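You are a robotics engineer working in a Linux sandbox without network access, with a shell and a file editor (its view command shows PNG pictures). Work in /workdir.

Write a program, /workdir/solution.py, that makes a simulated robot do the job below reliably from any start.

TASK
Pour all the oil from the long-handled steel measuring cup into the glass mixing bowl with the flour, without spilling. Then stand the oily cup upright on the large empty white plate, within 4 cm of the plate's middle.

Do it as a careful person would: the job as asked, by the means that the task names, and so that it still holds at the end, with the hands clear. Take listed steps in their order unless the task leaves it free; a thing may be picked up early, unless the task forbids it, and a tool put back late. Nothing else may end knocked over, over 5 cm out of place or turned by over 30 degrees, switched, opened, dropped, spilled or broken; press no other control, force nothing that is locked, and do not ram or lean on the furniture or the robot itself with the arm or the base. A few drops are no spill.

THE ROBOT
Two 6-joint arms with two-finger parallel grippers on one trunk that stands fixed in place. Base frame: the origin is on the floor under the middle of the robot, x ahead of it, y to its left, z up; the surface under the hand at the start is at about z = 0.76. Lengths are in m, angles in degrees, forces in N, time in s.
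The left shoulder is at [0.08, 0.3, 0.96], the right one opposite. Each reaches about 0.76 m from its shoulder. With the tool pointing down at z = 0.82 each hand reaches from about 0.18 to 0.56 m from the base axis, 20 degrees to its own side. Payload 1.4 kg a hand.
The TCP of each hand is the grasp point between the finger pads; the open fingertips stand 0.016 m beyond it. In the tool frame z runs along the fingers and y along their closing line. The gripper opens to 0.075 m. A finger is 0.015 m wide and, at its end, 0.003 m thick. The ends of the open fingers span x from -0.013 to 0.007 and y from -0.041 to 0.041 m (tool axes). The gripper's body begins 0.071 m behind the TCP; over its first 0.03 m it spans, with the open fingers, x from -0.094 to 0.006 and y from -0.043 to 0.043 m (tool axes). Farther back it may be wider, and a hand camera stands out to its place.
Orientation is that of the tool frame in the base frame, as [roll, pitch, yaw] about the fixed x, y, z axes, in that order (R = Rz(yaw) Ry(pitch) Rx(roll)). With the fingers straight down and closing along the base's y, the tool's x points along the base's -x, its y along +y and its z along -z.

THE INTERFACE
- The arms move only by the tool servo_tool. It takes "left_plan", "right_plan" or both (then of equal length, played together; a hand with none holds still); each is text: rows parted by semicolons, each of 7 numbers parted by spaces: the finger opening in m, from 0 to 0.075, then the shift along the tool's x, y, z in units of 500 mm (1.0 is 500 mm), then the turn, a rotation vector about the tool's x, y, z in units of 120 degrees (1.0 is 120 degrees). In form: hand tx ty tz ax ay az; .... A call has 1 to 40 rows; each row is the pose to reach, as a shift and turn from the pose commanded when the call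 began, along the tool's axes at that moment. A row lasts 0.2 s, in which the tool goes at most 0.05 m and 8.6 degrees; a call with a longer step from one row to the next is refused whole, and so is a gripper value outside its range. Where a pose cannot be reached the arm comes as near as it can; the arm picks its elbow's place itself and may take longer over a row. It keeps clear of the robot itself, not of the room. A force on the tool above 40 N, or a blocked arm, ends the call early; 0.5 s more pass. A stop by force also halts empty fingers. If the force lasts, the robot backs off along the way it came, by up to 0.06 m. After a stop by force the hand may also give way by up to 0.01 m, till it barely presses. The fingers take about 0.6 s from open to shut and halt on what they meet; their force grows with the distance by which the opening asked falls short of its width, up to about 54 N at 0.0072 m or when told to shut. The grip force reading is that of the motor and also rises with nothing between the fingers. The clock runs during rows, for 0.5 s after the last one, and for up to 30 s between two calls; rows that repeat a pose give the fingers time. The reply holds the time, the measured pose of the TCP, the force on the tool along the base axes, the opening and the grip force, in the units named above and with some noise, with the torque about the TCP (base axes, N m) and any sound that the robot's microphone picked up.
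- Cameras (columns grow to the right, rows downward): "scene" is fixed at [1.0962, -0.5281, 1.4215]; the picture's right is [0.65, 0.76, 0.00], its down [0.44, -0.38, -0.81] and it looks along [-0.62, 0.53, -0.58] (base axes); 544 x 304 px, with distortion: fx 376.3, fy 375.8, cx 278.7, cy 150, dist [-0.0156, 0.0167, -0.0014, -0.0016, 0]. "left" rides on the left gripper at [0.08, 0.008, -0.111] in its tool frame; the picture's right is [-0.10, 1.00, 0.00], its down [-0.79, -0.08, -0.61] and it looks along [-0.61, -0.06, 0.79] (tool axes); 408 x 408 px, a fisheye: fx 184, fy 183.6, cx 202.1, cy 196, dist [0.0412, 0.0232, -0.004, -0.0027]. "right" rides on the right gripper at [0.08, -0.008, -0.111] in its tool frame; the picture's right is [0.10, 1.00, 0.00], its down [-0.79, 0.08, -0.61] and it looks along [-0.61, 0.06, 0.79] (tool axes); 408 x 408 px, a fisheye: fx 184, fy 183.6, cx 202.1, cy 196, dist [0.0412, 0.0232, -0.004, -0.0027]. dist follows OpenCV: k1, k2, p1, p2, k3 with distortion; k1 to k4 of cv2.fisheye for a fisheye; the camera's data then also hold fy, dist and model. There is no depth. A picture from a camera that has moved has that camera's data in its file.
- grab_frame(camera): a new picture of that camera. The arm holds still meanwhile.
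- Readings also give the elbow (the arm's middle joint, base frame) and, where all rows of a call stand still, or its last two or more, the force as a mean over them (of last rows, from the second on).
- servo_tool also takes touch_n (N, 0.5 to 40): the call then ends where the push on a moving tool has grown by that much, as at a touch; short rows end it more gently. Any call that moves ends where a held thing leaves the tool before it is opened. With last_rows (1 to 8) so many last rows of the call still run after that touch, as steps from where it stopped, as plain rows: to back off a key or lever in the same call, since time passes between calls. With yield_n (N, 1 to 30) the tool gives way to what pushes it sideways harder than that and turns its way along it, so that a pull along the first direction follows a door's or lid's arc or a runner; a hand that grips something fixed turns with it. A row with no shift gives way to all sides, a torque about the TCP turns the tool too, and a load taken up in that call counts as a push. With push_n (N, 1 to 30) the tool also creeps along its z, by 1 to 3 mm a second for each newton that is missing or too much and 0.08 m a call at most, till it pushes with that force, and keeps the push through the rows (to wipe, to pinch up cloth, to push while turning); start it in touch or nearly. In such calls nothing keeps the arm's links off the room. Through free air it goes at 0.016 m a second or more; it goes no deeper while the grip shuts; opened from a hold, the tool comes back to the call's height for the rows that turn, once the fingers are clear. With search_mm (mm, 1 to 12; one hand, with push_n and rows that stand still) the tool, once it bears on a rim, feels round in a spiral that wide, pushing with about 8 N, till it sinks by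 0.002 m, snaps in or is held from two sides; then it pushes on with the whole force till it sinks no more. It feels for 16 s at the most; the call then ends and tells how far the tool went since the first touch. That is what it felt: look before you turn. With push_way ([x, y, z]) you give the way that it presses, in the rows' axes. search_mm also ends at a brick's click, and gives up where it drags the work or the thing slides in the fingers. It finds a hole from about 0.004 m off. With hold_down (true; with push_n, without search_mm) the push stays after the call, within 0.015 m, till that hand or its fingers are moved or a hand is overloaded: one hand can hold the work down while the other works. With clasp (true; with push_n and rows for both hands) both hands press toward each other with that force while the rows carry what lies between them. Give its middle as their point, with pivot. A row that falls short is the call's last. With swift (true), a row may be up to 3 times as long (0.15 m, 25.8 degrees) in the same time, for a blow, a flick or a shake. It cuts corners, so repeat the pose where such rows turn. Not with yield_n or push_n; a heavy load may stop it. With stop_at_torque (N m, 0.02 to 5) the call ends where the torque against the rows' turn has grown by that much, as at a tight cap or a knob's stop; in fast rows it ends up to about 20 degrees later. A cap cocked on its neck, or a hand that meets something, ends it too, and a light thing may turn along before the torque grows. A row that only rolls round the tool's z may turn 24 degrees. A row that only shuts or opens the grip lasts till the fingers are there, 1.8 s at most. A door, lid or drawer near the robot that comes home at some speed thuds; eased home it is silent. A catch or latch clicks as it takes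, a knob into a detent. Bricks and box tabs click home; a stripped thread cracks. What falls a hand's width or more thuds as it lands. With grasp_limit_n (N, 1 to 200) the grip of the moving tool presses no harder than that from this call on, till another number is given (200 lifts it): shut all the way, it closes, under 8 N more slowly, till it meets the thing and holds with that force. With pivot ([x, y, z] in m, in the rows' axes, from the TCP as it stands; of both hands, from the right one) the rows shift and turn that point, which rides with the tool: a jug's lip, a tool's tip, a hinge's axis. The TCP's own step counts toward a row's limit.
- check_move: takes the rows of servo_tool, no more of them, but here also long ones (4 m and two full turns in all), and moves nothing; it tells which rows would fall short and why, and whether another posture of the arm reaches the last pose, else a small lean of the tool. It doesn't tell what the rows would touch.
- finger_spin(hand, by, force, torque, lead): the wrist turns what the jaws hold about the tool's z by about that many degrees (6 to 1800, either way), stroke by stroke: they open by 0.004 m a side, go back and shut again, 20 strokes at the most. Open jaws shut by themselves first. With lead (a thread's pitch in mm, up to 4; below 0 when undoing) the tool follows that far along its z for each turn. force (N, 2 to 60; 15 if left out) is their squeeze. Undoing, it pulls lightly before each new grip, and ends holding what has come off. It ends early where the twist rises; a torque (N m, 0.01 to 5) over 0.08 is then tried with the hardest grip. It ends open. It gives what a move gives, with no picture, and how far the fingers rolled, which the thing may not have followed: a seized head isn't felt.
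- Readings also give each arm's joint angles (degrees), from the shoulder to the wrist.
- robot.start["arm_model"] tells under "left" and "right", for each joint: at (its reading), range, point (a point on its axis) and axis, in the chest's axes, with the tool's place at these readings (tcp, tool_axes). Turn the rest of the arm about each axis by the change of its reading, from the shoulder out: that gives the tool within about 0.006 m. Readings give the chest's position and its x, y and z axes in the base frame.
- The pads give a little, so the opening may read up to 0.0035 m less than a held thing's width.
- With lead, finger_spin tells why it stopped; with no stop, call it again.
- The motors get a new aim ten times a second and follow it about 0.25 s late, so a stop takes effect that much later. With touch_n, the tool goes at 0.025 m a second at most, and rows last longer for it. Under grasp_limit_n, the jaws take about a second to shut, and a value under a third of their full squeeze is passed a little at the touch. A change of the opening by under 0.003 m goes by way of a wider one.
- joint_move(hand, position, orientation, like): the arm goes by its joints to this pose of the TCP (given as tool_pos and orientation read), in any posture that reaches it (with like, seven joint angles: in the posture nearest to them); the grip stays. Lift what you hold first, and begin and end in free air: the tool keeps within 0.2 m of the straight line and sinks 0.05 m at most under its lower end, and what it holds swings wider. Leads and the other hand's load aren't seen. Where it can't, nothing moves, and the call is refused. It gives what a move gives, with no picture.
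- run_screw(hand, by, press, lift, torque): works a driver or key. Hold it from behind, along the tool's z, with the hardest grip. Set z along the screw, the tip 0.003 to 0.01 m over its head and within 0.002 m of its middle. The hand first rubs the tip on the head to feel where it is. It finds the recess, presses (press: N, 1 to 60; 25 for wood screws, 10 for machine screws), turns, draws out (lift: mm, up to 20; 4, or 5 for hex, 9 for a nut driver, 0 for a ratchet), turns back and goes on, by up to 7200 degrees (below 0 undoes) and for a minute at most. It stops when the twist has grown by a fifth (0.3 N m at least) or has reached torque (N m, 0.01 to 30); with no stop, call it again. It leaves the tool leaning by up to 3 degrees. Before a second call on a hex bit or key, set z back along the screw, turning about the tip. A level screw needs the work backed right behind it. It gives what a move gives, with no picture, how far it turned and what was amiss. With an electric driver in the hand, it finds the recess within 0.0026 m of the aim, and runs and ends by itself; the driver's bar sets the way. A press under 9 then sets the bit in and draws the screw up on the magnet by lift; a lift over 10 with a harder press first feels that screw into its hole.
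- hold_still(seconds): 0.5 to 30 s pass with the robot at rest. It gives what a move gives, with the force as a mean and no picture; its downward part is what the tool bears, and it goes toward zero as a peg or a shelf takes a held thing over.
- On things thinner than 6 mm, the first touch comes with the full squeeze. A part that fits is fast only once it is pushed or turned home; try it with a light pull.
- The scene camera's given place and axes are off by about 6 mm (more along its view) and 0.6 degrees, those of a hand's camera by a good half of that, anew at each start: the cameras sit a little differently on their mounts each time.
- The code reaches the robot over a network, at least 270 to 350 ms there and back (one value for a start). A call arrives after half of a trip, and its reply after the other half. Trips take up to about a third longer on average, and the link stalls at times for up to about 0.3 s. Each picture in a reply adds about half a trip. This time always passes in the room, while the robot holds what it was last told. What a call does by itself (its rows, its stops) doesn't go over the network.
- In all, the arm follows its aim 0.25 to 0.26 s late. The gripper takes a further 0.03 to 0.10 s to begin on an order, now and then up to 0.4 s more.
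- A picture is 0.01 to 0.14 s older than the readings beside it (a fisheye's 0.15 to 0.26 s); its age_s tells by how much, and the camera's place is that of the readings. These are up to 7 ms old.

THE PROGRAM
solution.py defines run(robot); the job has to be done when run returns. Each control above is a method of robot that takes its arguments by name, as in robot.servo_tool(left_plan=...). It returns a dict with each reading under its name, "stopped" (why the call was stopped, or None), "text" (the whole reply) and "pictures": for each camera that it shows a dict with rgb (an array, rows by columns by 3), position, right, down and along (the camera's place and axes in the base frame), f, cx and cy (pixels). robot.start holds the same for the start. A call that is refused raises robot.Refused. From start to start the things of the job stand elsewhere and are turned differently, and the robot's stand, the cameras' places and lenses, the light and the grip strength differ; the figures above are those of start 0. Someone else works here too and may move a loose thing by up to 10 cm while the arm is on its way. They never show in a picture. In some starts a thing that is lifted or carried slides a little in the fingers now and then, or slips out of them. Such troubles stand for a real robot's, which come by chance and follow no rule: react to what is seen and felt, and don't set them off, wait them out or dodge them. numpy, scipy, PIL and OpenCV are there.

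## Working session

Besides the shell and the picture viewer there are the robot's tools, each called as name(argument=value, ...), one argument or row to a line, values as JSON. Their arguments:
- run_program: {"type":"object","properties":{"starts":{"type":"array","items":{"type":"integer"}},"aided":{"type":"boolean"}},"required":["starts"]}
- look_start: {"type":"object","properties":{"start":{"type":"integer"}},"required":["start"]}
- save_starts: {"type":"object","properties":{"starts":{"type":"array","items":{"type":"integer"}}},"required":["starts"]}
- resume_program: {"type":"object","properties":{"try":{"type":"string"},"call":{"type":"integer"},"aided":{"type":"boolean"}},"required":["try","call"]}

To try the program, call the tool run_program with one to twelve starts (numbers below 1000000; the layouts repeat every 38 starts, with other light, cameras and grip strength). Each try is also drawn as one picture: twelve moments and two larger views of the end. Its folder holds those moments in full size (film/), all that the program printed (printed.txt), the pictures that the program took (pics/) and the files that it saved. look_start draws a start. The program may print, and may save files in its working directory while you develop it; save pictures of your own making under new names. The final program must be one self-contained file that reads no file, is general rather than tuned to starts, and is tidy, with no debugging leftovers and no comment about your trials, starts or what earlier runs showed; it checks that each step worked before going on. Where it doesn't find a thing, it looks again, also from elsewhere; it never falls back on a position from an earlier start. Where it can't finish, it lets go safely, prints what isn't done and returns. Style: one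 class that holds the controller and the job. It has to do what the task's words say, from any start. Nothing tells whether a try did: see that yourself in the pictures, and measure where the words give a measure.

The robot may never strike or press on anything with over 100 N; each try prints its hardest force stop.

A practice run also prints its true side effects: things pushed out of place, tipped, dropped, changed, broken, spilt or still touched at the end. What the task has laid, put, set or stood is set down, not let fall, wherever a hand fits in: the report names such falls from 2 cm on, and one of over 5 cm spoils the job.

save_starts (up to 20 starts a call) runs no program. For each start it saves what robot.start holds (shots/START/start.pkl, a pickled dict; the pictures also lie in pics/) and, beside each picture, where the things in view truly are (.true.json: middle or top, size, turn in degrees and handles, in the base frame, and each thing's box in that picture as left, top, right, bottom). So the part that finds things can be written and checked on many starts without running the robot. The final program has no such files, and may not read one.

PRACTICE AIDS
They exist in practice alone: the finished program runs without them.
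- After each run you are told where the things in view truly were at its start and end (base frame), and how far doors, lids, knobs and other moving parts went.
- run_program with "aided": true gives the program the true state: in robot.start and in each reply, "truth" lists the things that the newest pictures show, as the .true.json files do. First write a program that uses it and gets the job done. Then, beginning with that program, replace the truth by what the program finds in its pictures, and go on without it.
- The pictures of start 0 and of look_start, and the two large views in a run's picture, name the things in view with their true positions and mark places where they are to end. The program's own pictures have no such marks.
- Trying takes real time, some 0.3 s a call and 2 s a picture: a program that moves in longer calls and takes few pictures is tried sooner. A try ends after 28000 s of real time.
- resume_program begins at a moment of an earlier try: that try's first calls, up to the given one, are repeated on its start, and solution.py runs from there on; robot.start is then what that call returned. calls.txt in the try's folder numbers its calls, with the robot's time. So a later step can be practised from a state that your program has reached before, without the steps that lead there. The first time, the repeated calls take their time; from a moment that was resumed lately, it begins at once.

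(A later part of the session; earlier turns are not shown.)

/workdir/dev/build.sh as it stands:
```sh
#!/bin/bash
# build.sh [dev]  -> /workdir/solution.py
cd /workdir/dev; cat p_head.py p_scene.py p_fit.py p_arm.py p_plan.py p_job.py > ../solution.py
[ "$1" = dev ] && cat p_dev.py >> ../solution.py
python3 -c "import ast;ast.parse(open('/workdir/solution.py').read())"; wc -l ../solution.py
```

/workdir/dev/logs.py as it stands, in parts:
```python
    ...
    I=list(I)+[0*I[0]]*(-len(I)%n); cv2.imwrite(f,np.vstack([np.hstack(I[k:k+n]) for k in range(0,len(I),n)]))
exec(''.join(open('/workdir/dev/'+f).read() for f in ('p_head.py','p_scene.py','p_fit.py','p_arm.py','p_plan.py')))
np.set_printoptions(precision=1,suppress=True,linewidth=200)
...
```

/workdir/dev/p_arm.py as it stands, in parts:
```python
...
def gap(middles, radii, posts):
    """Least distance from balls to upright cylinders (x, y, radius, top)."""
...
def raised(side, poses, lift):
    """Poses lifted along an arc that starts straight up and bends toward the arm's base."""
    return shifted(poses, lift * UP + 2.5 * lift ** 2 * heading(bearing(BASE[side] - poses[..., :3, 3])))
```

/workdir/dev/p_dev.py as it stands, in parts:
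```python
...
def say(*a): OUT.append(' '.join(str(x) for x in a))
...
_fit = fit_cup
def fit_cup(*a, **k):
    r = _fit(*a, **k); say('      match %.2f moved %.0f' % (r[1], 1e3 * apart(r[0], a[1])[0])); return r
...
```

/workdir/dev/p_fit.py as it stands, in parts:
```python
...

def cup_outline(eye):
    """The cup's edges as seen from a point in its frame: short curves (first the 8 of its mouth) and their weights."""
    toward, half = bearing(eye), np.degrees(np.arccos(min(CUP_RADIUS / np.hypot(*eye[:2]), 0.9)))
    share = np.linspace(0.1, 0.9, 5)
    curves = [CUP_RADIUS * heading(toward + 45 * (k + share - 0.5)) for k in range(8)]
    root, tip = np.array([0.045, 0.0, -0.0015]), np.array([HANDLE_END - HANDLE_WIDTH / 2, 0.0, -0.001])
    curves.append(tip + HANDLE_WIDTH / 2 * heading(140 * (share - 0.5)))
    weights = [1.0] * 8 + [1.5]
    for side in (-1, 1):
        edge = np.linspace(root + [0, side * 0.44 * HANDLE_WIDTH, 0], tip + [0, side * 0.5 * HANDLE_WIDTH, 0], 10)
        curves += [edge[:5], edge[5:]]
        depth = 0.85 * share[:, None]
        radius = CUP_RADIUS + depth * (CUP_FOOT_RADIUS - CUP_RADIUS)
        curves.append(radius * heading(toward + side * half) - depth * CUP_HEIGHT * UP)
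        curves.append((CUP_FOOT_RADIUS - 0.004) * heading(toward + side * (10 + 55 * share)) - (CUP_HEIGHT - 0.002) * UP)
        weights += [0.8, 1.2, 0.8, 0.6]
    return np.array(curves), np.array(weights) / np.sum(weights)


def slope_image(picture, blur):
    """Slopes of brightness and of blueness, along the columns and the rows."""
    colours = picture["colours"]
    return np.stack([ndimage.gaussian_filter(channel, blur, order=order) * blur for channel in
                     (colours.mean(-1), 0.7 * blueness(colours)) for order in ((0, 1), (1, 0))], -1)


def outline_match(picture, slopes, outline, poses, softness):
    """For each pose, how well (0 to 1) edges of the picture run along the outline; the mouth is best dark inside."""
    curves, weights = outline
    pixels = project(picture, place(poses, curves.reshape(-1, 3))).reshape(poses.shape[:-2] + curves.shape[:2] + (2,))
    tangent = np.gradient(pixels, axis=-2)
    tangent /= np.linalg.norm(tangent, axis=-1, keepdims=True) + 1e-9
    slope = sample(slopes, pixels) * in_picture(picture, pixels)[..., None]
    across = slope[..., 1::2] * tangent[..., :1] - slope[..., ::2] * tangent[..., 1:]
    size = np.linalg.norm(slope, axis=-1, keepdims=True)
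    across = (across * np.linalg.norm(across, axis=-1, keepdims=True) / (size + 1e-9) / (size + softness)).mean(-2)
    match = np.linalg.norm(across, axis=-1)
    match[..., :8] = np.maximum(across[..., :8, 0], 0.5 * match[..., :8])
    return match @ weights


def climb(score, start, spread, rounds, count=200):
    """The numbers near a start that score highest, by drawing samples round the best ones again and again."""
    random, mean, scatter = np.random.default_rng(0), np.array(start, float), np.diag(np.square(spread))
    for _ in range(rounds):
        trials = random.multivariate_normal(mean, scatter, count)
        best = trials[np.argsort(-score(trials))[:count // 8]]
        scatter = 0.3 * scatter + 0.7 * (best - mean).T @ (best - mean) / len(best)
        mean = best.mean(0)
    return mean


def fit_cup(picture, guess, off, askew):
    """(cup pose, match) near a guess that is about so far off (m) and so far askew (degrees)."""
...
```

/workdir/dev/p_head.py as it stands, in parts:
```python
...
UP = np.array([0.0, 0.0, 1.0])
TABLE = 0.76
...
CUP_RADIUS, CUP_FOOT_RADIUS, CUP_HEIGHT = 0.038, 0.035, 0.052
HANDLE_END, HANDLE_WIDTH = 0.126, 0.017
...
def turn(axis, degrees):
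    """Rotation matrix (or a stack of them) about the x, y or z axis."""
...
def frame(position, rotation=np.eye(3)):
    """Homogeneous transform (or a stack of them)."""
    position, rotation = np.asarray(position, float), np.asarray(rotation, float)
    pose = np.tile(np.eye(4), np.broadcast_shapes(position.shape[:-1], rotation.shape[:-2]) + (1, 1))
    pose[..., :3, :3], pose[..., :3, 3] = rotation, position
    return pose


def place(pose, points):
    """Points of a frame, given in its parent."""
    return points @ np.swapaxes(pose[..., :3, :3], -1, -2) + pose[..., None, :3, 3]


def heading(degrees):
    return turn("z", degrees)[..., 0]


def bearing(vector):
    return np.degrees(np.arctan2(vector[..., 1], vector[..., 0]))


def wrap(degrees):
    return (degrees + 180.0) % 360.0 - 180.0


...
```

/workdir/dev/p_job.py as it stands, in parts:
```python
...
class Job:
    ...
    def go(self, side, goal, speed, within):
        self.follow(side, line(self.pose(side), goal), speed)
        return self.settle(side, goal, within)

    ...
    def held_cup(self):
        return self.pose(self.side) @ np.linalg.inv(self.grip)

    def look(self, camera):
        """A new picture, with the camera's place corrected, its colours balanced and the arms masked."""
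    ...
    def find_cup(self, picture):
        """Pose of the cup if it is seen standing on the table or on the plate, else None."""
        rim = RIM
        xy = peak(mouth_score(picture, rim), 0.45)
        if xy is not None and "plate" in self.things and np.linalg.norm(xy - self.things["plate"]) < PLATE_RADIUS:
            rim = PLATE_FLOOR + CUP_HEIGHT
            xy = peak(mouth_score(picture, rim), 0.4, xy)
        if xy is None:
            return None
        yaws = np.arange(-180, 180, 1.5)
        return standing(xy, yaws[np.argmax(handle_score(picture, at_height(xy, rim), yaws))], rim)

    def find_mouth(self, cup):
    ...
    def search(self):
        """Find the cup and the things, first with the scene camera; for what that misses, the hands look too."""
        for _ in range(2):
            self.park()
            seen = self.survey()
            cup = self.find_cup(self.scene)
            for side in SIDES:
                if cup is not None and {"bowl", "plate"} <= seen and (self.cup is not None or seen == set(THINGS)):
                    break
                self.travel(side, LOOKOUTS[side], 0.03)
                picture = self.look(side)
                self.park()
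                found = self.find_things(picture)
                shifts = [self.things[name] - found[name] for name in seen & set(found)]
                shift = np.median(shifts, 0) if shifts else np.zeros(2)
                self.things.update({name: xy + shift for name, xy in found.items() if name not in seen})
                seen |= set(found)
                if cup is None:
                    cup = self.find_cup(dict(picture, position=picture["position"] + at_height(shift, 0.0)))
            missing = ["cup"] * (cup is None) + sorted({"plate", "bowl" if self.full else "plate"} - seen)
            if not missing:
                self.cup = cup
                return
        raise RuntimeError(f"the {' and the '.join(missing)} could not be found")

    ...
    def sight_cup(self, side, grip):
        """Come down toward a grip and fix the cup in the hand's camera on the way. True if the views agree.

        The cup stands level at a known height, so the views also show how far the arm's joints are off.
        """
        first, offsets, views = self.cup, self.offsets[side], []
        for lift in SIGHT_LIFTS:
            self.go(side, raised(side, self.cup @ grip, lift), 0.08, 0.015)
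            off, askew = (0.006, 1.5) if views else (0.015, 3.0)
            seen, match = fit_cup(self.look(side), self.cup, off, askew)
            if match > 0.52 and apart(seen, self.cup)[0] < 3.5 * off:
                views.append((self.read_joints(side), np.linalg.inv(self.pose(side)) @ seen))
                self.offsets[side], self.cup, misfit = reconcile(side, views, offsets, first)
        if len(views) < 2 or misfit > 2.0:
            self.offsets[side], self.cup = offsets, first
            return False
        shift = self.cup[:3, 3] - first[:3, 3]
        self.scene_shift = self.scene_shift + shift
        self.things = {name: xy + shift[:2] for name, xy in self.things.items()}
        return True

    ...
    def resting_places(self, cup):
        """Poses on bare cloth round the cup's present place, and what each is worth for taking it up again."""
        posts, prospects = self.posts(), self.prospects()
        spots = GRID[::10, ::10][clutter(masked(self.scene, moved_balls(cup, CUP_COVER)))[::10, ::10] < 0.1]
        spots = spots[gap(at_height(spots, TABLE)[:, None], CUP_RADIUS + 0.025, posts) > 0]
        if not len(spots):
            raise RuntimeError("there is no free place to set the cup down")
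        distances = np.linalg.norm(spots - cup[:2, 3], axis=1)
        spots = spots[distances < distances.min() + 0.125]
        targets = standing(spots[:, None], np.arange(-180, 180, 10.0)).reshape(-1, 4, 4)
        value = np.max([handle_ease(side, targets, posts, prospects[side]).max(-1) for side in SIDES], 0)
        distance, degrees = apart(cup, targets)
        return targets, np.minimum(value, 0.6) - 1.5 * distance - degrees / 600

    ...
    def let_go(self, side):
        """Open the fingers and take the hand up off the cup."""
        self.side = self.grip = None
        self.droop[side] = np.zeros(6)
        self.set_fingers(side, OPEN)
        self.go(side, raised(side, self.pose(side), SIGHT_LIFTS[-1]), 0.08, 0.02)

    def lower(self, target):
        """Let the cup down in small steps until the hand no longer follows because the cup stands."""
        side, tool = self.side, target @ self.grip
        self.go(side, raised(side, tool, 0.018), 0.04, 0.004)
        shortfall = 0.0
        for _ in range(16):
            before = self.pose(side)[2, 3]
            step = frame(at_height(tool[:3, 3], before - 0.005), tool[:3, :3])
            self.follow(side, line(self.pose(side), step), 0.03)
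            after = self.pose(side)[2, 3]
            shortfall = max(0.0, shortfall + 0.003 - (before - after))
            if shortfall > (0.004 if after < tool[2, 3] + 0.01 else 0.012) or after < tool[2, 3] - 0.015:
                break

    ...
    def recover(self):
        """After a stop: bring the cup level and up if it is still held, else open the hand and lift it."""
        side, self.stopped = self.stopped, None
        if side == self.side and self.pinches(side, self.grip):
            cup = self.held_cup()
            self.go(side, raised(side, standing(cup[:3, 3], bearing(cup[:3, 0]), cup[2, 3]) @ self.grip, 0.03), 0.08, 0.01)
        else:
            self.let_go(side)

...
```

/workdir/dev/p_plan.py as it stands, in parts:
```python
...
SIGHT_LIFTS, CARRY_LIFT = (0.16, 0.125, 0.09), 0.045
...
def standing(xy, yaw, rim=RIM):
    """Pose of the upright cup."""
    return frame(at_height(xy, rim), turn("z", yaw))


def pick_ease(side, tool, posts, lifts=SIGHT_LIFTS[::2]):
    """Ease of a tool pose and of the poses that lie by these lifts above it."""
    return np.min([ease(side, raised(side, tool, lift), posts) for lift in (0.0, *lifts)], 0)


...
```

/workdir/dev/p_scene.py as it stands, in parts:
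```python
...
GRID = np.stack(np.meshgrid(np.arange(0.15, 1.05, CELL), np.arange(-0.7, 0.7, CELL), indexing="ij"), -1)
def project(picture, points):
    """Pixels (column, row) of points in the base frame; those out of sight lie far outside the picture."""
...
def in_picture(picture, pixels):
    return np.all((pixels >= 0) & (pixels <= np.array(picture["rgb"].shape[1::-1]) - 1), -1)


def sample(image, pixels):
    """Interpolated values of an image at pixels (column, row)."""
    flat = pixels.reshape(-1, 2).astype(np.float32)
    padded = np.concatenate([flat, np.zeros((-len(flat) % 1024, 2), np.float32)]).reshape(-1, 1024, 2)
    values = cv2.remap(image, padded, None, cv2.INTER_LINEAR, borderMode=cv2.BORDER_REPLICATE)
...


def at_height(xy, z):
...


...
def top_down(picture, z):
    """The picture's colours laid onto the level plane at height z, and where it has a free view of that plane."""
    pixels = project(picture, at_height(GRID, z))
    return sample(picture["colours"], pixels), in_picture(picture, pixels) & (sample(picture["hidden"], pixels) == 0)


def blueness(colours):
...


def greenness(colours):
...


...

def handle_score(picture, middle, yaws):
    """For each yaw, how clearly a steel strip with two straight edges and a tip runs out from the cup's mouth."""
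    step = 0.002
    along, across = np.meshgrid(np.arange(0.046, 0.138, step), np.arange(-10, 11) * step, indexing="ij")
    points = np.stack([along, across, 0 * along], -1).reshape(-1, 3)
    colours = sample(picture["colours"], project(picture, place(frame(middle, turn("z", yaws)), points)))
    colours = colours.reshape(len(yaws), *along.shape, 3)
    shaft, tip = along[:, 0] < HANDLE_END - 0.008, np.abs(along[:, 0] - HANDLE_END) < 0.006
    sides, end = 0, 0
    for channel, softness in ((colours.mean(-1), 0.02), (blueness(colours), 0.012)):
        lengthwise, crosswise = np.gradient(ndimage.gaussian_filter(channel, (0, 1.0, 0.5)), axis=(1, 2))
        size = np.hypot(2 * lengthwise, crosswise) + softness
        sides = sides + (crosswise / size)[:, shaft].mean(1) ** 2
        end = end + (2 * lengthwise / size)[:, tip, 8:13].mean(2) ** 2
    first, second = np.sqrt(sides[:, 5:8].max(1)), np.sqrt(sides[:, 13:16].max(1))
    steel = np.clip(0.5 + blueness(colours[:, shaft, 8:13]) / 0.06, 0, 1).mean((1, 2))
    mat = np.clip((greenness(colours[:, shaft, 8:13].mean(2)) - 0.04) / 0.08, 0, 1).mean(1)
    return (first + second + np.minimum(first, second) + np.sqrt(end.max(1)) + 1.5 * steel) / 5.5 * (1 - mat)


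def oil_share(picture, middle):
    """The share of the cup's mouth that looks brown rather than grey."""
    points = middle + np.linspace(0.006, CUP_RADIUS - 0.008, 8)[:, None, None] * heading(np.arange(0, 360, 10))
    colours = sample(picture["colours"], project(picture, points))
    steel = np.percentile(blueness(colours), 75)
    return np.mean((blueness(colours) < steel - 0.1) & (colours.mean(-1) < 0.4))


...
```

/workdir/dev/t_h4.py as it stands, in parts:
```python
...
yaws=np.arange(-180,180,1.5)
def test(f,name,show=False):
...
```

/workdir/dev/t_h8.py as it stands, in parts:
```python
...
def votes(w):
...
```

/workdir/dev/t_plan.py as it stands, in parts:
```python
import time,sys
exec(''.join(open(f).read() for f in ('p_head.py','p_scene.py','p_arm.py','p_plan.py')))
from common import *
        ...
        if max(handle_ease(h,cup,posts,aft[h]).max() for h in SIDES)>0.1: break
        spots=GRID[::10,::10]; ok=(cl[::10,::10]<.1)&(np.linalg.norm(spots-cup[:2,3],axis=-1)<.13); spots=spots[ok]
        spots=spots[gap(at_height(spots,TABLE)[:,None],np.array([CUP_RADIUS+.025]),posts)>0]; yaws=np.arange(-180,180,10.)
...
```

```bash
cd /workdir/dev && python3 - <<'E'
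import re
s=open('p_scene.py').read()
a=s.index('def handle_score'); b=s.index('def oil_share')
s=s[:a]+s[b:]
s=s.replace('''    """The picture's colours laid onto the level plane at height z, and where it has a free view of that plane."""
    pixels = project(picture, at_height(GRID, z))
    return sample(picture["colours"], pixels), in_picture(picture, pixels) & (sample(picture["hidden"], pixels) == 0)
''','''    """The picture's colours laid onto the level plane at height z, and where it has a good view of that plane."""
    points = at_height(GRID, z)
    pixels = project(picture, points)
    sharp = np.linalg.norm(points - picture["position"], axis=-1) < (0.68 if picture["model"] == "fisheye" else 2.0)
    seen = sharp & in_picture(picture, pixels) & (sample(picture["hidden"], pixels) == 0)
    return sample(picture["colours"], pixels), seen
''')
open('p_scene.py','w').write(s)

s=open('p_fit.py').read()
a=s.index('def cup_outline'); b=s.index('def slope_image')
s=s[:a]+'''YAWS = np.arange(-180.0, 180.0, 1.5)
HANDLE_TIP = [HANDLE_END - HANDLE_WIDTH / 2, 0.0, -0.001] + HANDLE_WIDTH / 2 * heading(np.linspace(-56, 56, 5))


def handle_edges(pieces):
    """The handle's two long edges in the cup's frame, each cut into curves of five points."""
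    edge = np.linspace([0.045, 0.44 * HANDLE_WIDTH, -0.0015], [HANDLE_END - 0.008, HANDLE_WIDTH / 2, -0.001], 5 * pieces)
    return np.concatenate([edge, edge * [1, -1, 1]]).reshape(-1, 5, 3)


def cup_outline(eye):
    """The cup's edges as seen from a point in its frame: short curves (first the 8 of its mouth) and their weights."""
    toward, half = bearing(eye), np.degrees(np.arccos(min(CUP_RADIUS / np.hypot(*eye[:2]), 0.9)))
    share = np.linspace(0.1, 0.9, 5)
    depth = 0.85 * share[:, None]
    radius = CUP_RADIUS + depth * (CUP_FOOT_RADIUS - CUP_RADIUS)
    mouth = [CUP_RADIUS * heading(toward + 45 * (k + share - 0.5)) for k in range(8)]
    walls = [radius * heading(toward + side * half) - depth * CUP_HEIGHT * UP for side in (-1, 1)]
    foot = [0.031 * heading(toward + side * (10 + 55 * share)) - (CUP_HEIGHT - 0.002) * UP for side in (-1, 1)]
    weights = np.array([1.0] * 8 + [0.8, 0.8, 0.6, 0.6] + [0.8, 1.2, 0.8, 1.2, 1.5])
    return np.array([*mouth, *walls, *foot, *handle_edges(2), HANDLE_TIP]), weights / weights.sum()


'''+s[b:]
a=s.index('def outline_match'); b=s.index('def climb')
s=s[:a]+'''def edge_steps(picture, slopes, curves, poses, softness):
    """For each pose and curve, how clearly (-1 to 1) brightness and blueness step across the curve."""
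    pixels = project(picture, place(poses, curves.reshape(-1, 3))).reshape(poses.shape[:-2] + curves.shape[:2] + (2,))
    tangent = np.gradient(pixels, axis=-2)
    tangent /= np.linalg.norm(tangent, axis=-1, keepdims=True) + 1e-9
    slope = sample(slopes, pixels) * in_picture(picture, pixels)[..., None]
    across = slope[..., 1::2] * tangent[..., :1] - slope[..., ::2] * tangent[..., 1:]
    size = np.linalg.norm(slope, axis=-1, keepdims=True)
    return (across * np.linalg.norm(across, axis=-1, keepdims=True) / (size + 1e-9) / (size + softness)).mean(-2)


def outline_match(picture, slopes, outline, poses, softness):
    """For each pose, how well (0 to 1) edges of the picture run along the outline; the mouth is best dark inside."""
    curves, weights = outline
    steps = edge_steps(picture, slopes, curves, poses, softness)
    match = np.linalg.norm(steps, axis=-1)
    match[..., :8] = np.maximum(steps[..., :8, 0], 0.5 * match[..., :8])
    return match @ weights


def handle_score(picture, cup):
    """For each of the yaws, how clearly a lone strip of steel with two edges and a tip runs out from the cup."""
    slack = frame(list(itertools.product((-0.003, 0, 0.003), np.linspace(-0.003, 0.003, 5), [0])))
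    poses = (cup @ frame(np.zeros(3), turn("z", YAWS - bearing(cup[:3, 0]))))[:, None] @ slack
    around = [np.linspace([first, side * out, 0], [last, side * out, 0], 5) for side in (-1, 1)
              for first, last, out in ((0.135, 0.155, HANDLE_WIDTH / 2), (0.06, 0.115, 1.1 * HANDLE_WIDTH))]
    steps = edge_steps(picture, slope_image(picture, 0.8), np.array([*handle_edges(3), HANDLE_TIP, *around]), poses, 0.012)
    edges = np.linalg.norm(steps, axis=-1)
    single = edges @ [0.08, 0.035, 0.035, 0.08, 0.035, 0.035, 0.15, -0.075, -0.1, -0.075, -0.1]
    paired = 0.2 * np.minimum(edges[..., :3], edges[..., 3:6]) - 0.15 * np.sum(steps[..., :3, :] * steps[..., 3:6, :], -1)
    surface = np.array(list(itertools.product(np.linspace(0.048, 0.118, 12), (-0.003, 0, 0.003), [0])))
    colours = sample(picture["colours"], project(picture, place(poses, surface)))
    steel = np.clip(0.5 + blueness(colours) / 0.06, 0, 1)
    dyed = np.clip((np.abs(greenness(colours)) - 0.04) / 0.08, 0, 1)
    return (single + paired.mean(-1) + (0.15 * steel - 0.2 * dyed).mean(-1)).max(-1)


def favouring(cup, bonus):
    """A bonus for those of the yaws that lie near this cup's."""
    return bonus * (np.abs(wrap(YAWS - bearing(cup[:3, 0]))) < 25)


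'''+s[b:]
open('p_fit.py','w').write(s)

s=open('p_plan.py').read()
s=s.replace('''def pick_ease(''','''def levelled(cup):
    return standing(cup[:2, 3], bearing(cup[:3, 0]), cup[2, 3])


def among(spots, discs):
    """Which spots lie within the convex hull of discs (x, y, radius)."""
    ways = heading(np.arange(0, 360, 15))[:, :2].T
    return np.all(spots @ ways <= (discs[:, :2] @ ways + discs[:, 2:]).max(0), -1)


def pick_ease(''')
open('p_plan.py','w').write(s)

s=open('p_job.py').read()
s=s.replace('''        yaws = np.arange(-180, 180, 1.5)
        return standing(xy, yaws[np.argmax(handle_score(picture, at_height(xy, rim), yaws))], rim)
''','''        score = handle_score(picture, standing(xy, 0.0, rim))
        if self.cup is not None and np.linalg.norm(xy - self.cup[:2, 3]) < 0.04:
            score += favouring(self.cup, 0.15)
        return standing(xy, YAWS[np.argmax(score)], rim)
''')
s=s.replace('''        first, offsets, views = self.cup, self.offsets[side], []
''','''        first, offsets, views, votes = self.cup, self.offsets[side], [], favouring(self.cup, 0.08)
''')
s=s.replace('''            seen, match = fit_cup(self.look(side), self.cup, off, askew)
''','''            picture = self.look(side)
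            seen, match = fit_cup(picture, self.cup, off, askew)
            votes += handle_score(picture, seen) / len(SIGHT_LIFTS)
''')
s=s.replace('''        if len(views) < 2 or misfit > 2.0:
            self.offsets[side], self.cup = offsets, first
            return False
''','''        yaw = YAWS[np.argmax(votes)] if votes.max() > 0.36 else bearing(self.cup[:3, 0])
        if len(views) < 2 or misfit > 2.0 or abs(wrap(yaw - bearing(self.cup[:3, 0]))) > 10:
            self.offsets[side], self.cup = offsets, standing(first[:2, 3], yaw, first[2, 3])
            return False
''')
s=s.replace('''        """Poses on bare cloth round the cup's present place, and what each is worth for taking it up again."""
''','''        """Poses on bare cloth round the cup's present place, and what each is worth for taking it up again.

        They lie between the things that stand on the table, and so well within its edges.
        """
''')
s=s.replace('''        spots = spots[gap(at_height(spots, TABLE)[:, None], CUP_RADIUS + 0.025, posts) > 0]
''','''        discs = np.array([(*self.cup[:2, 3], 0.02)] + [(x, y, radius - CUP_FOOT_RADIUS) for x, y, radius, _ in posts])
        spots = spots[among(spots, discs) & (gap(at_height(spots, TABLE)[:, None], CUP_RADIUS + 0.025, posts) > 0)]
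''')
s=s.replace('''        """Open the fingers and take the hand up off the cup."""
        self.side = self.grip = None
''','''        """Open the fingers and take the hand up off the cup."""
        if side == self.side:
            self.cup = levelled(self.held_cup())
            self.side = self.grip = None
''')
s=s.replace('''            cup = self.held_cup()
            self.go(side, raised(side, standing(cup[:3, 3], bearing(cup[:3, 0]), cup[2, 3]) @ self.grip, 0.03), 0.08, 0.01)
''','''            self.go(side, raised(side, levelled(self.held_cup()) @ self.grip, 0.03), 0.08, 0.01)
''')
s=s.replace("self.go(side, raised(side, tool, 0.018), 0.04, 0.004)","self.go(side, raised(side, tool, 0.025), 0.04, 0.004)")
open('p_job.py','w').write(s)
s=open('t_plan.py').read()
s=s.replace("spots=GRID[::10,::10]; ok=(cl[::10,::10]<.1)&(np.linalg.norm(spots-cup[:2,3],axis=-1)<.13); spots=spots[ok]","spots=GRID[::10,::10]; ok=(cl[::10,::10]<.1)&(np.linalg.norm(spots-cup[:2,3],axis=-1)<.13); spots=spots[ok]; spots=spots[among(spots,np.array([(*cup[:2,3],.02)]+[(x,y,r-CUP_FOOT_RADIUS) for x,y,r,_ in posts]))]")
open('t_plan.py','w').write(s)
E
cat > t_h9.py <<'E'
from t_h4 import *
test(handle_score,'new',True)
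E
python3 t_h9.py | sed 's/np.float..//g' & python3 t_plan.py 0 5 11 12 18 23 28 32 33 34 35 37 | cut -c1-170; wait
```

```text
0 | left v -7.41 tilt 58 pour 0.37 [115.92  -1.   -20.    10.     1.5    0.  ] st 0.72
     21 shift left False -3.24 az -13 tilt 61 by [-11.12   0.2 ] yaw 16->50 take 0.12 put 0.12 then -3.13
     15 shift left False 0.75 az -87 tilt 50 by [0. 0.] yaw 50->120 take 0.55 put 0.49 then 0.37 6.0s
5 | left v -5.63 tilt 54 pour 0.58 [112.3  -1.  -20.   10.    3.    0. ] st 0.69
     30 shift left False -0.25 az -34 tilt 61 by [-6.63  1.85] yaw 57->100 take 0.12 put 0.12 then -0.19
     19 shift left False 0.98 az -65 tilt 50 by [ 0.  -2.5] yaw 100->140 take 0.55 put 0.54 then 0.58 6.0s
11 | left v -4.42 tilt 58 pour 0.81 [105.98  -1.   -20.    10.     1.5    0.  ] st 0.72
     47 shift left False 0.94 az -75 tilt 50 by [-3.72  2.47] yaw 43->100 take 0.54 put 1.00 then 0.69 6.9s
12 | left v -3.85 tilt 58 pour 0.81 [105.98  -1.   -20.    10.     1.5    0.  ] st 0.72
     45 shift left False 0.96 az -17 tilt 34 by [-2.09  1.83] yaw 34->90 take 0.67 put 0.58 then 0.67 9.3s
18 | left v -6.41 tilt 58 pour 0.82 [109.77  -1.   -20.    10.     1.5   -1.8 ] st 0.72
     28 shift left False -2.83 az -26 tilt 56 by [-11.07  -0.88] yaw 44->60 take 0.18 put 0.75 then -2.82
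     13 shift left False 0.95 az -79 tilt 42 by [ 0.  -2.5] yaw 60->130 take 0.54 put 0.87 then 0.67 6.0s
23 | left v -5.47 tilt 58 pour 0.81 [105.98  -1.   -20.    10.     1.5    0.  ] st 0.72
     35 shift left False 0.82 az -52 tilt 56 by [-11.37   4.82] yaw 44->100 take 0.71 put 0.75 then 0.63 5.2s
28 | left v -5.50 tilt 58 pour 0.82 [109.77  -1.   -20.    10.     1.5   -1.8 ] st 0.72
     30 shift left False 0.53 az -55 tilt 56 by [-8.38  9.43] yaw 46->100 take 0.37 put 0.21 then 0.67 4.2s
32 | left v -5.13 tilt 58 pour 0.81 [105.98  -1.   -20.    10.     1.5    0.  ] st 0.72
     36 shift left False 0.88 az -68 tilt 56 by [-6.93  5.82] yaw 37->90 take 0.75 put 0.62 then 0.64 5.7s
33 | left v -5.68 tilt 54 pour 0.58 [112.3  -1.  -20.   10.    3.    0. ] st 0.69
     18 shift right False 0.82 az -29 tilt 42 by [-5.65  5.67] yaw 33->120 take 0.66 put 0.83 then 0.58 5.0s
34 | left v -6.38 tilt 58 pour 0.37 [115.92  -1.   -20.    10.     1.5    0.  ] st 0.72
     44 shift left False -0.19 az 13 tilt 56 by [-5.45  9.23] yaw -33->-130 take 0.39 put 0.38 then -0.25
     27 shift right True 1.35 az 50 tilt 34 by [0. 0.] yaw -130->-140 take 1.00 put 1.00 then 0.37 14.7s
35 | left v -5.09 tilt 58 pour 0.81 [105.98  -1.   -20.    10.     1.5    0.  ] st 0.72
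     29 shift left False 0.87 az -64 tilt 50 by [-7.93  1.62] yaw 37->90 take 0.64 put 0.74 then 0.58 5.7s
37 | left v -1.99 tilt 54 pour 0.58 [112.3  -1.  -20.   10.    3.    0. ] st 0.69
     37 shift right True 1.49 az 35 tilt 42 by [-1.56  2.  ] yaw -145->-180 take 1.00 put 0.79 then 0.58 5.8s
new scene 171 wrong 1 true pct [25.4 30.4 49.2 62.4] false pct [28.1 37.6 44.4 46.6] margin [-5.5  3.   7.8 15.5 35.8] gated err [1.5 3.5 7. ]
   [('010_start0:158', (0.25), (0.31), -73), ('012_start0:164', (0.36), (0.35), 0), ('012_start0:62', (0.27), (0.25), 0), ('012_start0:166', (0.35), (0.33), 0), ('012_start0:64', (0.3), (0.26), 0), ('shot16', (0.35), (0.3), -2), ('shot40', (0.43), (0.37), 3), ('012_start0:32', (0.31), (0.24), 5)]
new hand 188 wrong 13 true pct [10.9 21.8 32.2 53.8] false pct [25.9 35.7 43.8 49.3] margin [-22.5  -9.7  -2.6   1.   27.2] gated err [ 1.   2.4 13.7]
   [('011_start3:12', (0.12), (0.34), 105), ('011_start12:27', (0.16), (0.35), -157), ('010_start5:88', (0.34), (0.48), 108), ('010_start10:26', (0.11), (0.21), -124), ('011_start3:20', (0.18), (0.28), 102), ('010_start33:139', (0.28), (0.37), 143), ('010_start33:115', (0.29), (0.38), 129), ('010_start0:54', (0.23), (0.29), 108)]
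```

```bash
cd /workdir/dev && python3 - <<'E'
s=open('p_fit.py').read()
s=s.replace("    return (single + paired.mean(-1) + (0.15 * steel - 0.2 * dyed).mean(-1)).max(-1)","    return (single + paired.mean(-1) + (0.15 * steel - 0.2 * dyed).mean(-1) - 8 * np.abs(slack[:, 1, 3])).max(-1)")
open('p_fit.py','w').write(s)
s=open('p_dev.py').read()
s=s.replace("def fit_cup(*a, **k):","_hs = handle_score\ndef handle_score(p, c):\n    r = _hs(p, c); k = np.argmax(r); say('      match h%.2f@%.0f/%.2f' % (r[k], YAWS[k], r[np.abs(wrap(YAWS - YAWS[k])) > 20].max())); return r\ndef fit_cup(*a, **k):")
open('p_dev.py','w').write(s)
E
python3 t_h9.py | sed 's/np.float..//g' | cut -c1-200; ./build.sh dev
```

```text
new scene 171 wrong 2 true pct [24.2 30.3 48.4 61.8] false pct [27.2 36.1 42.4 45.4] margin [-5.1  2.7  8.6 15.6 36.6] gated err [ 0.5  3.5 13. ]
   [('010_start0:158', (0.25), (0.3), -72), ('012_start0:62', (0.24), (0.25), 13), ('012_start0:164', (0.35), (0.34), 1), ('012_start0:166', (0.35), (0.32), 1), ('012_start0:64', (0.28), (0.25), 1), (
new hand 188 wrong 12 true pct [10.4 20.9 31.2 53.2] false pct [24.8 34.8 43.1 48.8] margin [-22.2  -9.6  -2.3   2.2  28. ] gated err [ 0.6  2.1 24.2]
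   [('011_start3:12', (0.11), (0.33), 104), ('011_start12:27', (0.14), (0.33), -159), ('010_start5:88', (0.34), (0.48), 108), ('010_start10:26', (0.1), (0.21), -142), ('011_start3:20', (0.18), (0.28),
1156 ../solution.py
```

run_program(
  starts=[0,5,18,34,37,14,15,16],
  aided=true,
)

```text
start 0: the program ran to its end; ended at 295 s after 135 calls; force stops 0; side effects: none; picture: runs/013_start0/film.png
truly, at the start (base frame, m): measuring cup middle [0.753, 0.035, 0.786], turned 16.0 degrees; glass mixing bowl middle [0.631, -0.253, 0.805], turned 135.0 degrees; side plate middle [0.634, 0.204, 0.77], turned -142.0 degrees; striped place mat middle [0.33, -0.205, 0.761], turned -137.0 degrees; oil bottle middle [0.466, -0.257, 0.868], turned 135.0 degrees; bottle cap middle [0.466, -0.257, 0.97], turned 135.0 degrees; plate middle [0.512, -0.1, 0.776], turned 135.0 degrees; striped place mat middle [0.591, -0.492, 0.761], turned 135.0 degrees; striped place mat middle [0.374, -0.678, 0.761], turned 135.0 degrees
truly, at the end (base frame, m): measuring cup middle [0.606, 0.206, 0.792], turned 170.0 degrees; glass mixing bowl middle [0.631, -0.253, 0.805], turned 135.0 degrees; side plate middle [0.634, 0.204, 0.77], turned -142.0 degrees; bottle cap middle [0.466, -0.257, 0.97], turned 135.0 degrees; oil bottle middle [0.466, -0.257, 0.868], turned 135.0 degrees; striped place mat middle [0.33, -0.205, 0.761], turned -137.0 degrees; striped place mat middle [0.374, -0.678, 0.761], turned 135.0 degrees; striped place mat middle [0.591, -0.492, 0.761], turned 135.0 degrees; food cover middle [0.634, -0.613, 0.84], turned 128.0 degrees
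take left rim az -42 tilt 56; take left rim az -66 tilt 34; take left handle az -68 tilt 58; The cup stands on the plate; its oil is in the bowl.

start 5: the program ran to its end; ended at 48 s after 17 calls; force stops 0; side effects: none; picture: runs/013_start5/film.png
truly, at the start (base frame, m): measuring cup middle [0.74, 0.043, 0.786], turned 57.0 degrees; glass mixing bowl middle [0.596, -0.289, 0.805], turned 135.0 degrees; side plate middle [0.599, 0.183, 0.77], turned -140.0 degrees; oil bottle middle [0.431, -0.293, 0.868], turned 135.0 degrees; bottle cap middle [0.431, -0.293, 0.97], turned 135.0 degrees; plate middle [0.476, -0.135, 0.776], turned 135.0 degrees; striped place mat middle [0.294, -0.24, 0.761], turned -137.0 degrees; egg middle [0.719, -0.23, 0.783], turned 139.0 degrees; striped place mat middle [0.556, -0.527, 0.761], turned 135.0 degrees; measuring spoon middle [0.778, -0.278, 0.771], turned -4.0 degrees; striped place mat middle [0.826, -0.325, 0.761], turned 135.0 degrees; fried meat patty middle [0.681, -0.596, 0.773], turned -120.0 degrees; saucer middle [0.681, -0.595, 0.775], turned 135.0 degrees; food cover middle [0.599, -0.648, 0.84], turned 128.0 degrees; whisk middle [0.826, -0.323, 0.779], turned -146.0 degrees
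truly, at the end (base frame, m): measuring cup middle [0.74, 0.043, 0.786], turned 57.0 degrees; glass mixing bowl middle [0.596, -0.289, 0.805], turned 135.0 degrees; side plate middle [0.599, 0.183, 0.77], turned -140.0 degrees; bottle cap middle [0.431, -0.293, 0.97], turned 135.0 degrees; oil bottle middle [0.431, -0.293, 0.868], turned 135.0 degrees; striped place mat middle [0.294, -0.24, 0.761], turned -137.0 degrees; striped place mat middle [0.556, -0.527, 0.761], turned 135.0 degrees; plate middle [0.476, -0.135, 0.776], turned 135.0 degrees; striped place mat middle [0.338, -0.713, 0.761], turned 135.0 degrees; food cover middle [0.599, -0.648, 0.84], turned 128.0 degrees
take left rim az -33 tilt 61; Not done: the oil is not poured and the cup does not stand in the middle of the plate (neither hand can reach the cup).

start 18: the program ran to its end; ended at 395 s after 175 calls; force stops 0; side effects: none; picture: runs/013_start18/film.png
truly, at the start (base frame, m): measuring cup middle [0.767, 0.139, 0.786], turned 44.0 degrees; glass mixing bowl middle [0.631, -0.183, 0.805], turned 135.0 degrees; side plate middle [0.614, 0.27, 0.77], turned -35.0 degrees; oil bottle middle [0.466, -0.187, 0.868], turned 135.0 degrees; bottle cap middle [0.466, -0.187, 0.97], turned 135.0 degrees; striped place mat middle [0.33, -0.134, 0.761], turned -137.0 degrees; striped place mat middle [0.591, -0.421, 0.761], turned 135.0 degrees; plate middle [0.512, -0.029, 0.776], turned 135.0 degrees; striped place mat middle [0.374, -0.607, 0.761], turned 135.0 degrees; food cover middle [0.634, -0.542, 0.84], turned 128.0 degrees; saucer middle [0.717, -0.489, 0.775], turned 135.0 degrees; egg middle [0.754, -0.124, 0.783], turned 139.0 degrees; measuring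 spoon middle [0.814, -0.172, 0.771], turned -4.0 degrees
truly, at the end (base frame, m): measuring cup middle [0.588, 0.267, 0.792], turned 175.0 degrees; glass mixing bowl middle [0.631, -0.182, 0.805], turned 135.0 degrees; side plate middle [0.614, 0.27, 0.77], turned -35.0 degrees; bottle cap middle [0.466, -0.187, 0.97], turned 135.0 degrees; oil bottle middle [0.466, -0.187, 0.868], turned 135.0 degrees; striped place mat middle [0.374, -0.607, 0.761], turned 135.0 degrees; striped place mat middle [0.591, -0.421, 0.761], turned 135.0 degrees; food cover middle [0.634, -0.542, 0.84], turned 128.0 degrees; striped place mat middle [0.33, -0.134, 0.761], turned -137.0 degrees
take left rim az -26 tilt 56; take left rim az -80 tilt 42; take left handle az -72 tilt 50; The cup stands on the plate; oil may be left in it.

start 34: the program ran to its end; ended at 252 s after 115 calls; force stops 0; side effects: none; picture: runs/013_start34/film.png
truly, at the start (base frame, m): measuring cup middle [0.666, -0.016, 0.786], turned -33.0 degrees; glass mixing bowl middle [0.631, -0.253, 0.805], turned 135.0 degrees; side plate middle [0.753, 0.226, 0.77], turned -130.0 degrees; striped place mat middle [0.33, -0.205, 0.761], turned -137.0 degrees; oil bottle middle [0.466, -0.257, 0.868], turned 135.0 degrees; bottle cap middle [0.466, -0.257, 0.97], turned 135.0 degrees; plate middle [0.512, -0.1, 0.776], turned 135.0 degrees; striped place mat middle [0.591, -0.492, 0.761], turned 135.0 degrees; striped place mat middle [0.374, -0.678, 0.761], turned 135.0 degrees
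truly, at the end (base frame, m): measuring cup middle [0.733, 0.229, 0.792], turned 173.0 degrees; glass mixing bowl middle [0.631, -0.253, 0.805], turned 135.0 degrees; side plate middle [0.753, 0.226, 0.77], turned -131.0 degrees; bottle cap middle [0.466, -0.257, 0.97], turned 135.0 degrees; oil bottle middle [0.466, -0.257, 0.868], turned 135.0 degrees; striped place mat middle [0.33, -0.205, 0.761], turned -137.0 degrees; striped place mat middle [0.374, -0.678, 0.761], turned 135.0 degrees; striped place mat middle [0.591, -0.492, 0.761], turned 135.0 degrees; food cover middle [0.634, -0.613, 0.84], turned 128.0 degrees
take left rim az 22 tilt 50; take left handle az 38 tilt 58; The cup stands on the plate; its oil is in the bowl.

start 37: the program ran to its end; ended at 245 s after 112 calls; force stops 0; side effects: none; picture: runs/013_start37/film.png
truly, at the start (base frame, m): measuring cup middle [0.655, -0.045, 0.786], turned -145.0 degrees; glass mixing bowl middle [0.596, -0.289, 0.805], turned 135.0 degrees; side plate middle [0.647, 0.224, 0.77], turned -118.0 degrees; oil bottle middle [0.431, -0.293, 0.868], turned 135.0 degrees; bottle cap middle [0.431, -0.293, 0.97], turned 135.0 degrees; plate middle [0.476, -0.135, 0.776], turned 135.0 degrees; striped place mat middle [0.294, -0.24, 0.761], turned -137.0 degrees; egg middle [0.719, -0.23, 0.783], turned 139.0 degrees; striped place mat middle [0.556, -0.527, 0.761], turned 135.0 degrees; measuring spoon middle [0.778, -0.278, 0.771], turned -4.0 degrees; striped place mat middle [0.826, -0.325, 0.761], turned 135.0 degrees; fried meat patty middle [0.681, -0.596, 0.773], turned -120.0 degrees; saucer middle [0.681, -0.595, 0.775], turned 135.0 degrees; food cover middle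 [0.599, -0.648, 0.84], turned 128.0 degrees; whisk middle [0.826, -0.323, 0.779], turned -146.0 degrees
truly, at the end (base frame, m): measuring cup middle [0.625, 0.23, 0.792], turned 169.0 degrees; glass mixing bowl middle [0.596, -0.288, 0.805], turned 135.0 degrees; side plate middle [0.647, 0.224, 0.77], turned -118.0 degrees; bottle cap middle [0.431, -0.293, 0.97], turned 135.0 degrees; oil bottle middle [0.431, -0.293, 0.868], turned 135.0 degrees; striped place mat middle [0.294, -0.24, 0.761], turned -137.0 degrees; striped place mat middle [0.556, -0.527, 0.761], turned 135.0 degrees; food cover middle [0.599, -0.648, 0.84], turned 128.0 degrees; striped place mat middle [0.338, -0.713, 0.761], turned 135.0 degrees; plate middle [0.476, -0.135, 0.776], turned 135.0 degrees
take right handle az 34 tilt 42; take left handle az 0 tilt 54; The cup stands on the plate; its oil is in the bowl.

start 14: the program ran to its end; ended at 163 s after 81 calls; force stops 0; side effects: none; picture: runs/013_start14/film.png
truly, at the start (base frame, m): measuring cup middle [0.642, 0.065, 0.786], turned 135.0 degrees; glass mixing bowl middle [0.631, -0.183, 0.805], turned 135.0 degrees; side plate middle [0.742, 0.223, 0.77], turned -157.0 degrees; oil bottle middle [0.466, -0.187, 0.868], turned 135.0 degrees; bottle cap middle [0.466, -0.187, 0.97], turned 135.0 degrees; striped place mat middle [0.33, -0.134, 0.761], turned -137.0 degrees; striped place mat middle [0.591, -0.421, 0.761], turned 135.0 degrees; plate middle [0.512, -0.029, 0.776], turned 135.0 degrees; striped place mat middle [0.374, -0.607, 0.761], turned 135.0 degrees; food cover middle [0.634, -0.542, 0.84], turned 128.0 degrees; fried meat patty middle [0.716, -0.49, 0.773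], turned -120.0 degrees; saucer middle [0.717, -0.489, 0.775], turned 135.0 degrees; egg middle [0.754, -0.124, 0.783], turned 139.0 degrees; measuring spoon middle [0.814, -0.172, 0.771], turned -4.0 degrees
truly, at the end (base frame, m): measuring cup middle [0.718, 0.227, 0.792], turned 172.0 degrees; glass mixing bowl middle [0.631, -0.182, 0.805], turned 135.0 degrees; side plate middle [0.742, 0.223, 0.77], turned -157.0 degrees; bottle cap middle [0.466, -0.187, 0.97], turned 135.0 degrees; oil bottle middle [0.466, -0.187, 0.868], turned 135.0 degrees; striped place mat middle [0.374, -0.607, 0.761], turned 135.0 degrees; food cover middle [0.634, -0.542, 0.84], turned 128.0 degrees; striped place mat middle [0.591, -0.421, 0.761], turned 135.0 degrees; striped place mat middle [0.33, -0.134, 0.761], turned -137.0 degrees
take left handle az -45 tilt 54; The cup stands on the plate; its oil is in the bowl.

start 15: the program ran to its end; ended at 260 s after 122 calls; force stops 0; side effects: none; picture: runs/013_start15/film.png
truly, at the start (base frame, m): measuring cup middle [0.642, 0.04, 0.786], turned 130.0 degrees; glass mixing bowl middle [0.596, -0.218, 0.805], turned 135.0 degrees; side plate middle [0.672, 0.293, 0.77], turned -66.0 degrees; oil bottle middle [0.431, -0.222, 0.868], turned 135.0 degrees; bottle cap middle [0.431, -0.222, 0.97], turned 135.0 degrees; striped place mat middle [0.556, -0.456, 0.761], turned 135.0 degrees; plate middle [0.476, -0.065, 0.776], turned 135.0 degrees; striped place mat middle [0.294, -0.17, 0.761], turned -137.0 degrees; egg middle [0.719, -0.16, 0.783], turned 139.0 degrees; food cover middle [0.599, -0.577, 0.84], turned 128.0 degrees; measuring spoon middle [0.778, -0.207, 0.771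], turned -4.0 degrees; fried meat patty middle [0.681, -0.525, 0.773], turned -120.0 degrees; saucer middle [0.681, -0.524, 0.775], turned 135.0 degrees; striped place mat middle [0.826, -0.254, 0.761], turned 135.0 degrees; whisk middle [0.826, -0.252, 0.779], turned -146.0 degrees; striped place mat middle [0.338, -0.643, 0.761], turned 135.0 degrees
truly, at the end (base frame, m): measuring cup middle [0.654, 0.296, 0.792], turned 178.0 degrees; glass mixing bowl middle [0.596, -0.217, 0.805], turned 135.0 degrees; side plate middle [0.672, 0.293, 0.77], turned -66.0 degrees; bottle cap middle [0.431, -0.222, 0.97], turned 135.0 degrees; oil bottle middle [0.431, -0.222, 0.868], turned 135.0 degrees; striped place mat middle [0.338, -0.643, 0.761], turned 135.0 degrees; striped place mat middle [0.556, -0.457, 0.761], turned 135.0 degrees; food cover middle [0.599, -0.577, 0.84], turned 128.0 degrees; striped place mat middle [0.294, -0.17, 0.761], turned -137.0 degrees
take left handle az -50 tilt 54; The cup stands on the plate; oil may be left in it.

start 16: the program ran to its end; ended at 139 s after 65 calls; force stops 0; side effects: none; picture: runs/013_start16/film.png
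truly, at the start (base frame, m): measuring cup middle [0.606, 0.03, 0.786], turned 135.0 degrees; glass mixing bowl middle [0.596, -0.218, 0.805], turned 135.0 degrees; side plate middle [0.72, 0.197, 0.77], turned -64.0 degrees; oil bottle middle [0.431, -0.222, 0.868], turned 135.0 degrees; bottle cap middle [0.431, -0.222, 0.97], turned 135.0 degrees; striped place mat middle [0.556, -0.456, 0.761], turned 135.0 degrees; plate middle [0.476, -0.065, 0.776], turned 135.0 degrees; striped place mat middle [0.294, -0.17, 0.761], turned -137.0 degrees; egg middle [0.719, -0.16, 0.783], turned 139.0 degrees; measuring spoon middle [0.778, -0.207, 0.771], turned -4.0 degrees; food cover middle [0.599, -0.577, 0.84], turned 128.0 degrees; fried meat patty middle [0.681, -0.525, 0.773], turned -120.0 degrees; saucer middle [0.681, -0.524, 0.775], turned 135.0 degrees; striped place mat middle [0.826, -0.254, 0.761], turned 135.0 degrees; whisk middle [0.826, -0.252, 0.779], turned -146.0 degrees; striped place mat middle [0.338, -0.643, 0.761], turned 135.0 degrees
truly, at the end (base frame, m): measuring cup middle [0.695, 0.195, 0.792], turned 172.0 degrees; glass mixing bowl middle [0.596, -0.217, 0.805], turned 135.0 degrees; side plate middle [0.72, 0.197, 0.77], turned -64.0 degrees; bottle cap middle [0.431, -0.222, 0.97], turned 135.0 degrees; oil bottle middle [0.431, -0.222, 0.868], turned 135.0 degrees; striped place mat middle [0.338, -0.643, 0.761], turned 135.0 degrees; striped place mat middle [0.556, -0.457, 0.761], turned 135.0 degrees; food cover middle [0.599, -0.577, 0.84], turned 128.0 degrees; striped place mat middle [0.294, -0.17, 0.761], turned -137.0 degrees
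take left handle az -48 tilt 54; The cup stands on the plate; its oil is in the bowl.
```

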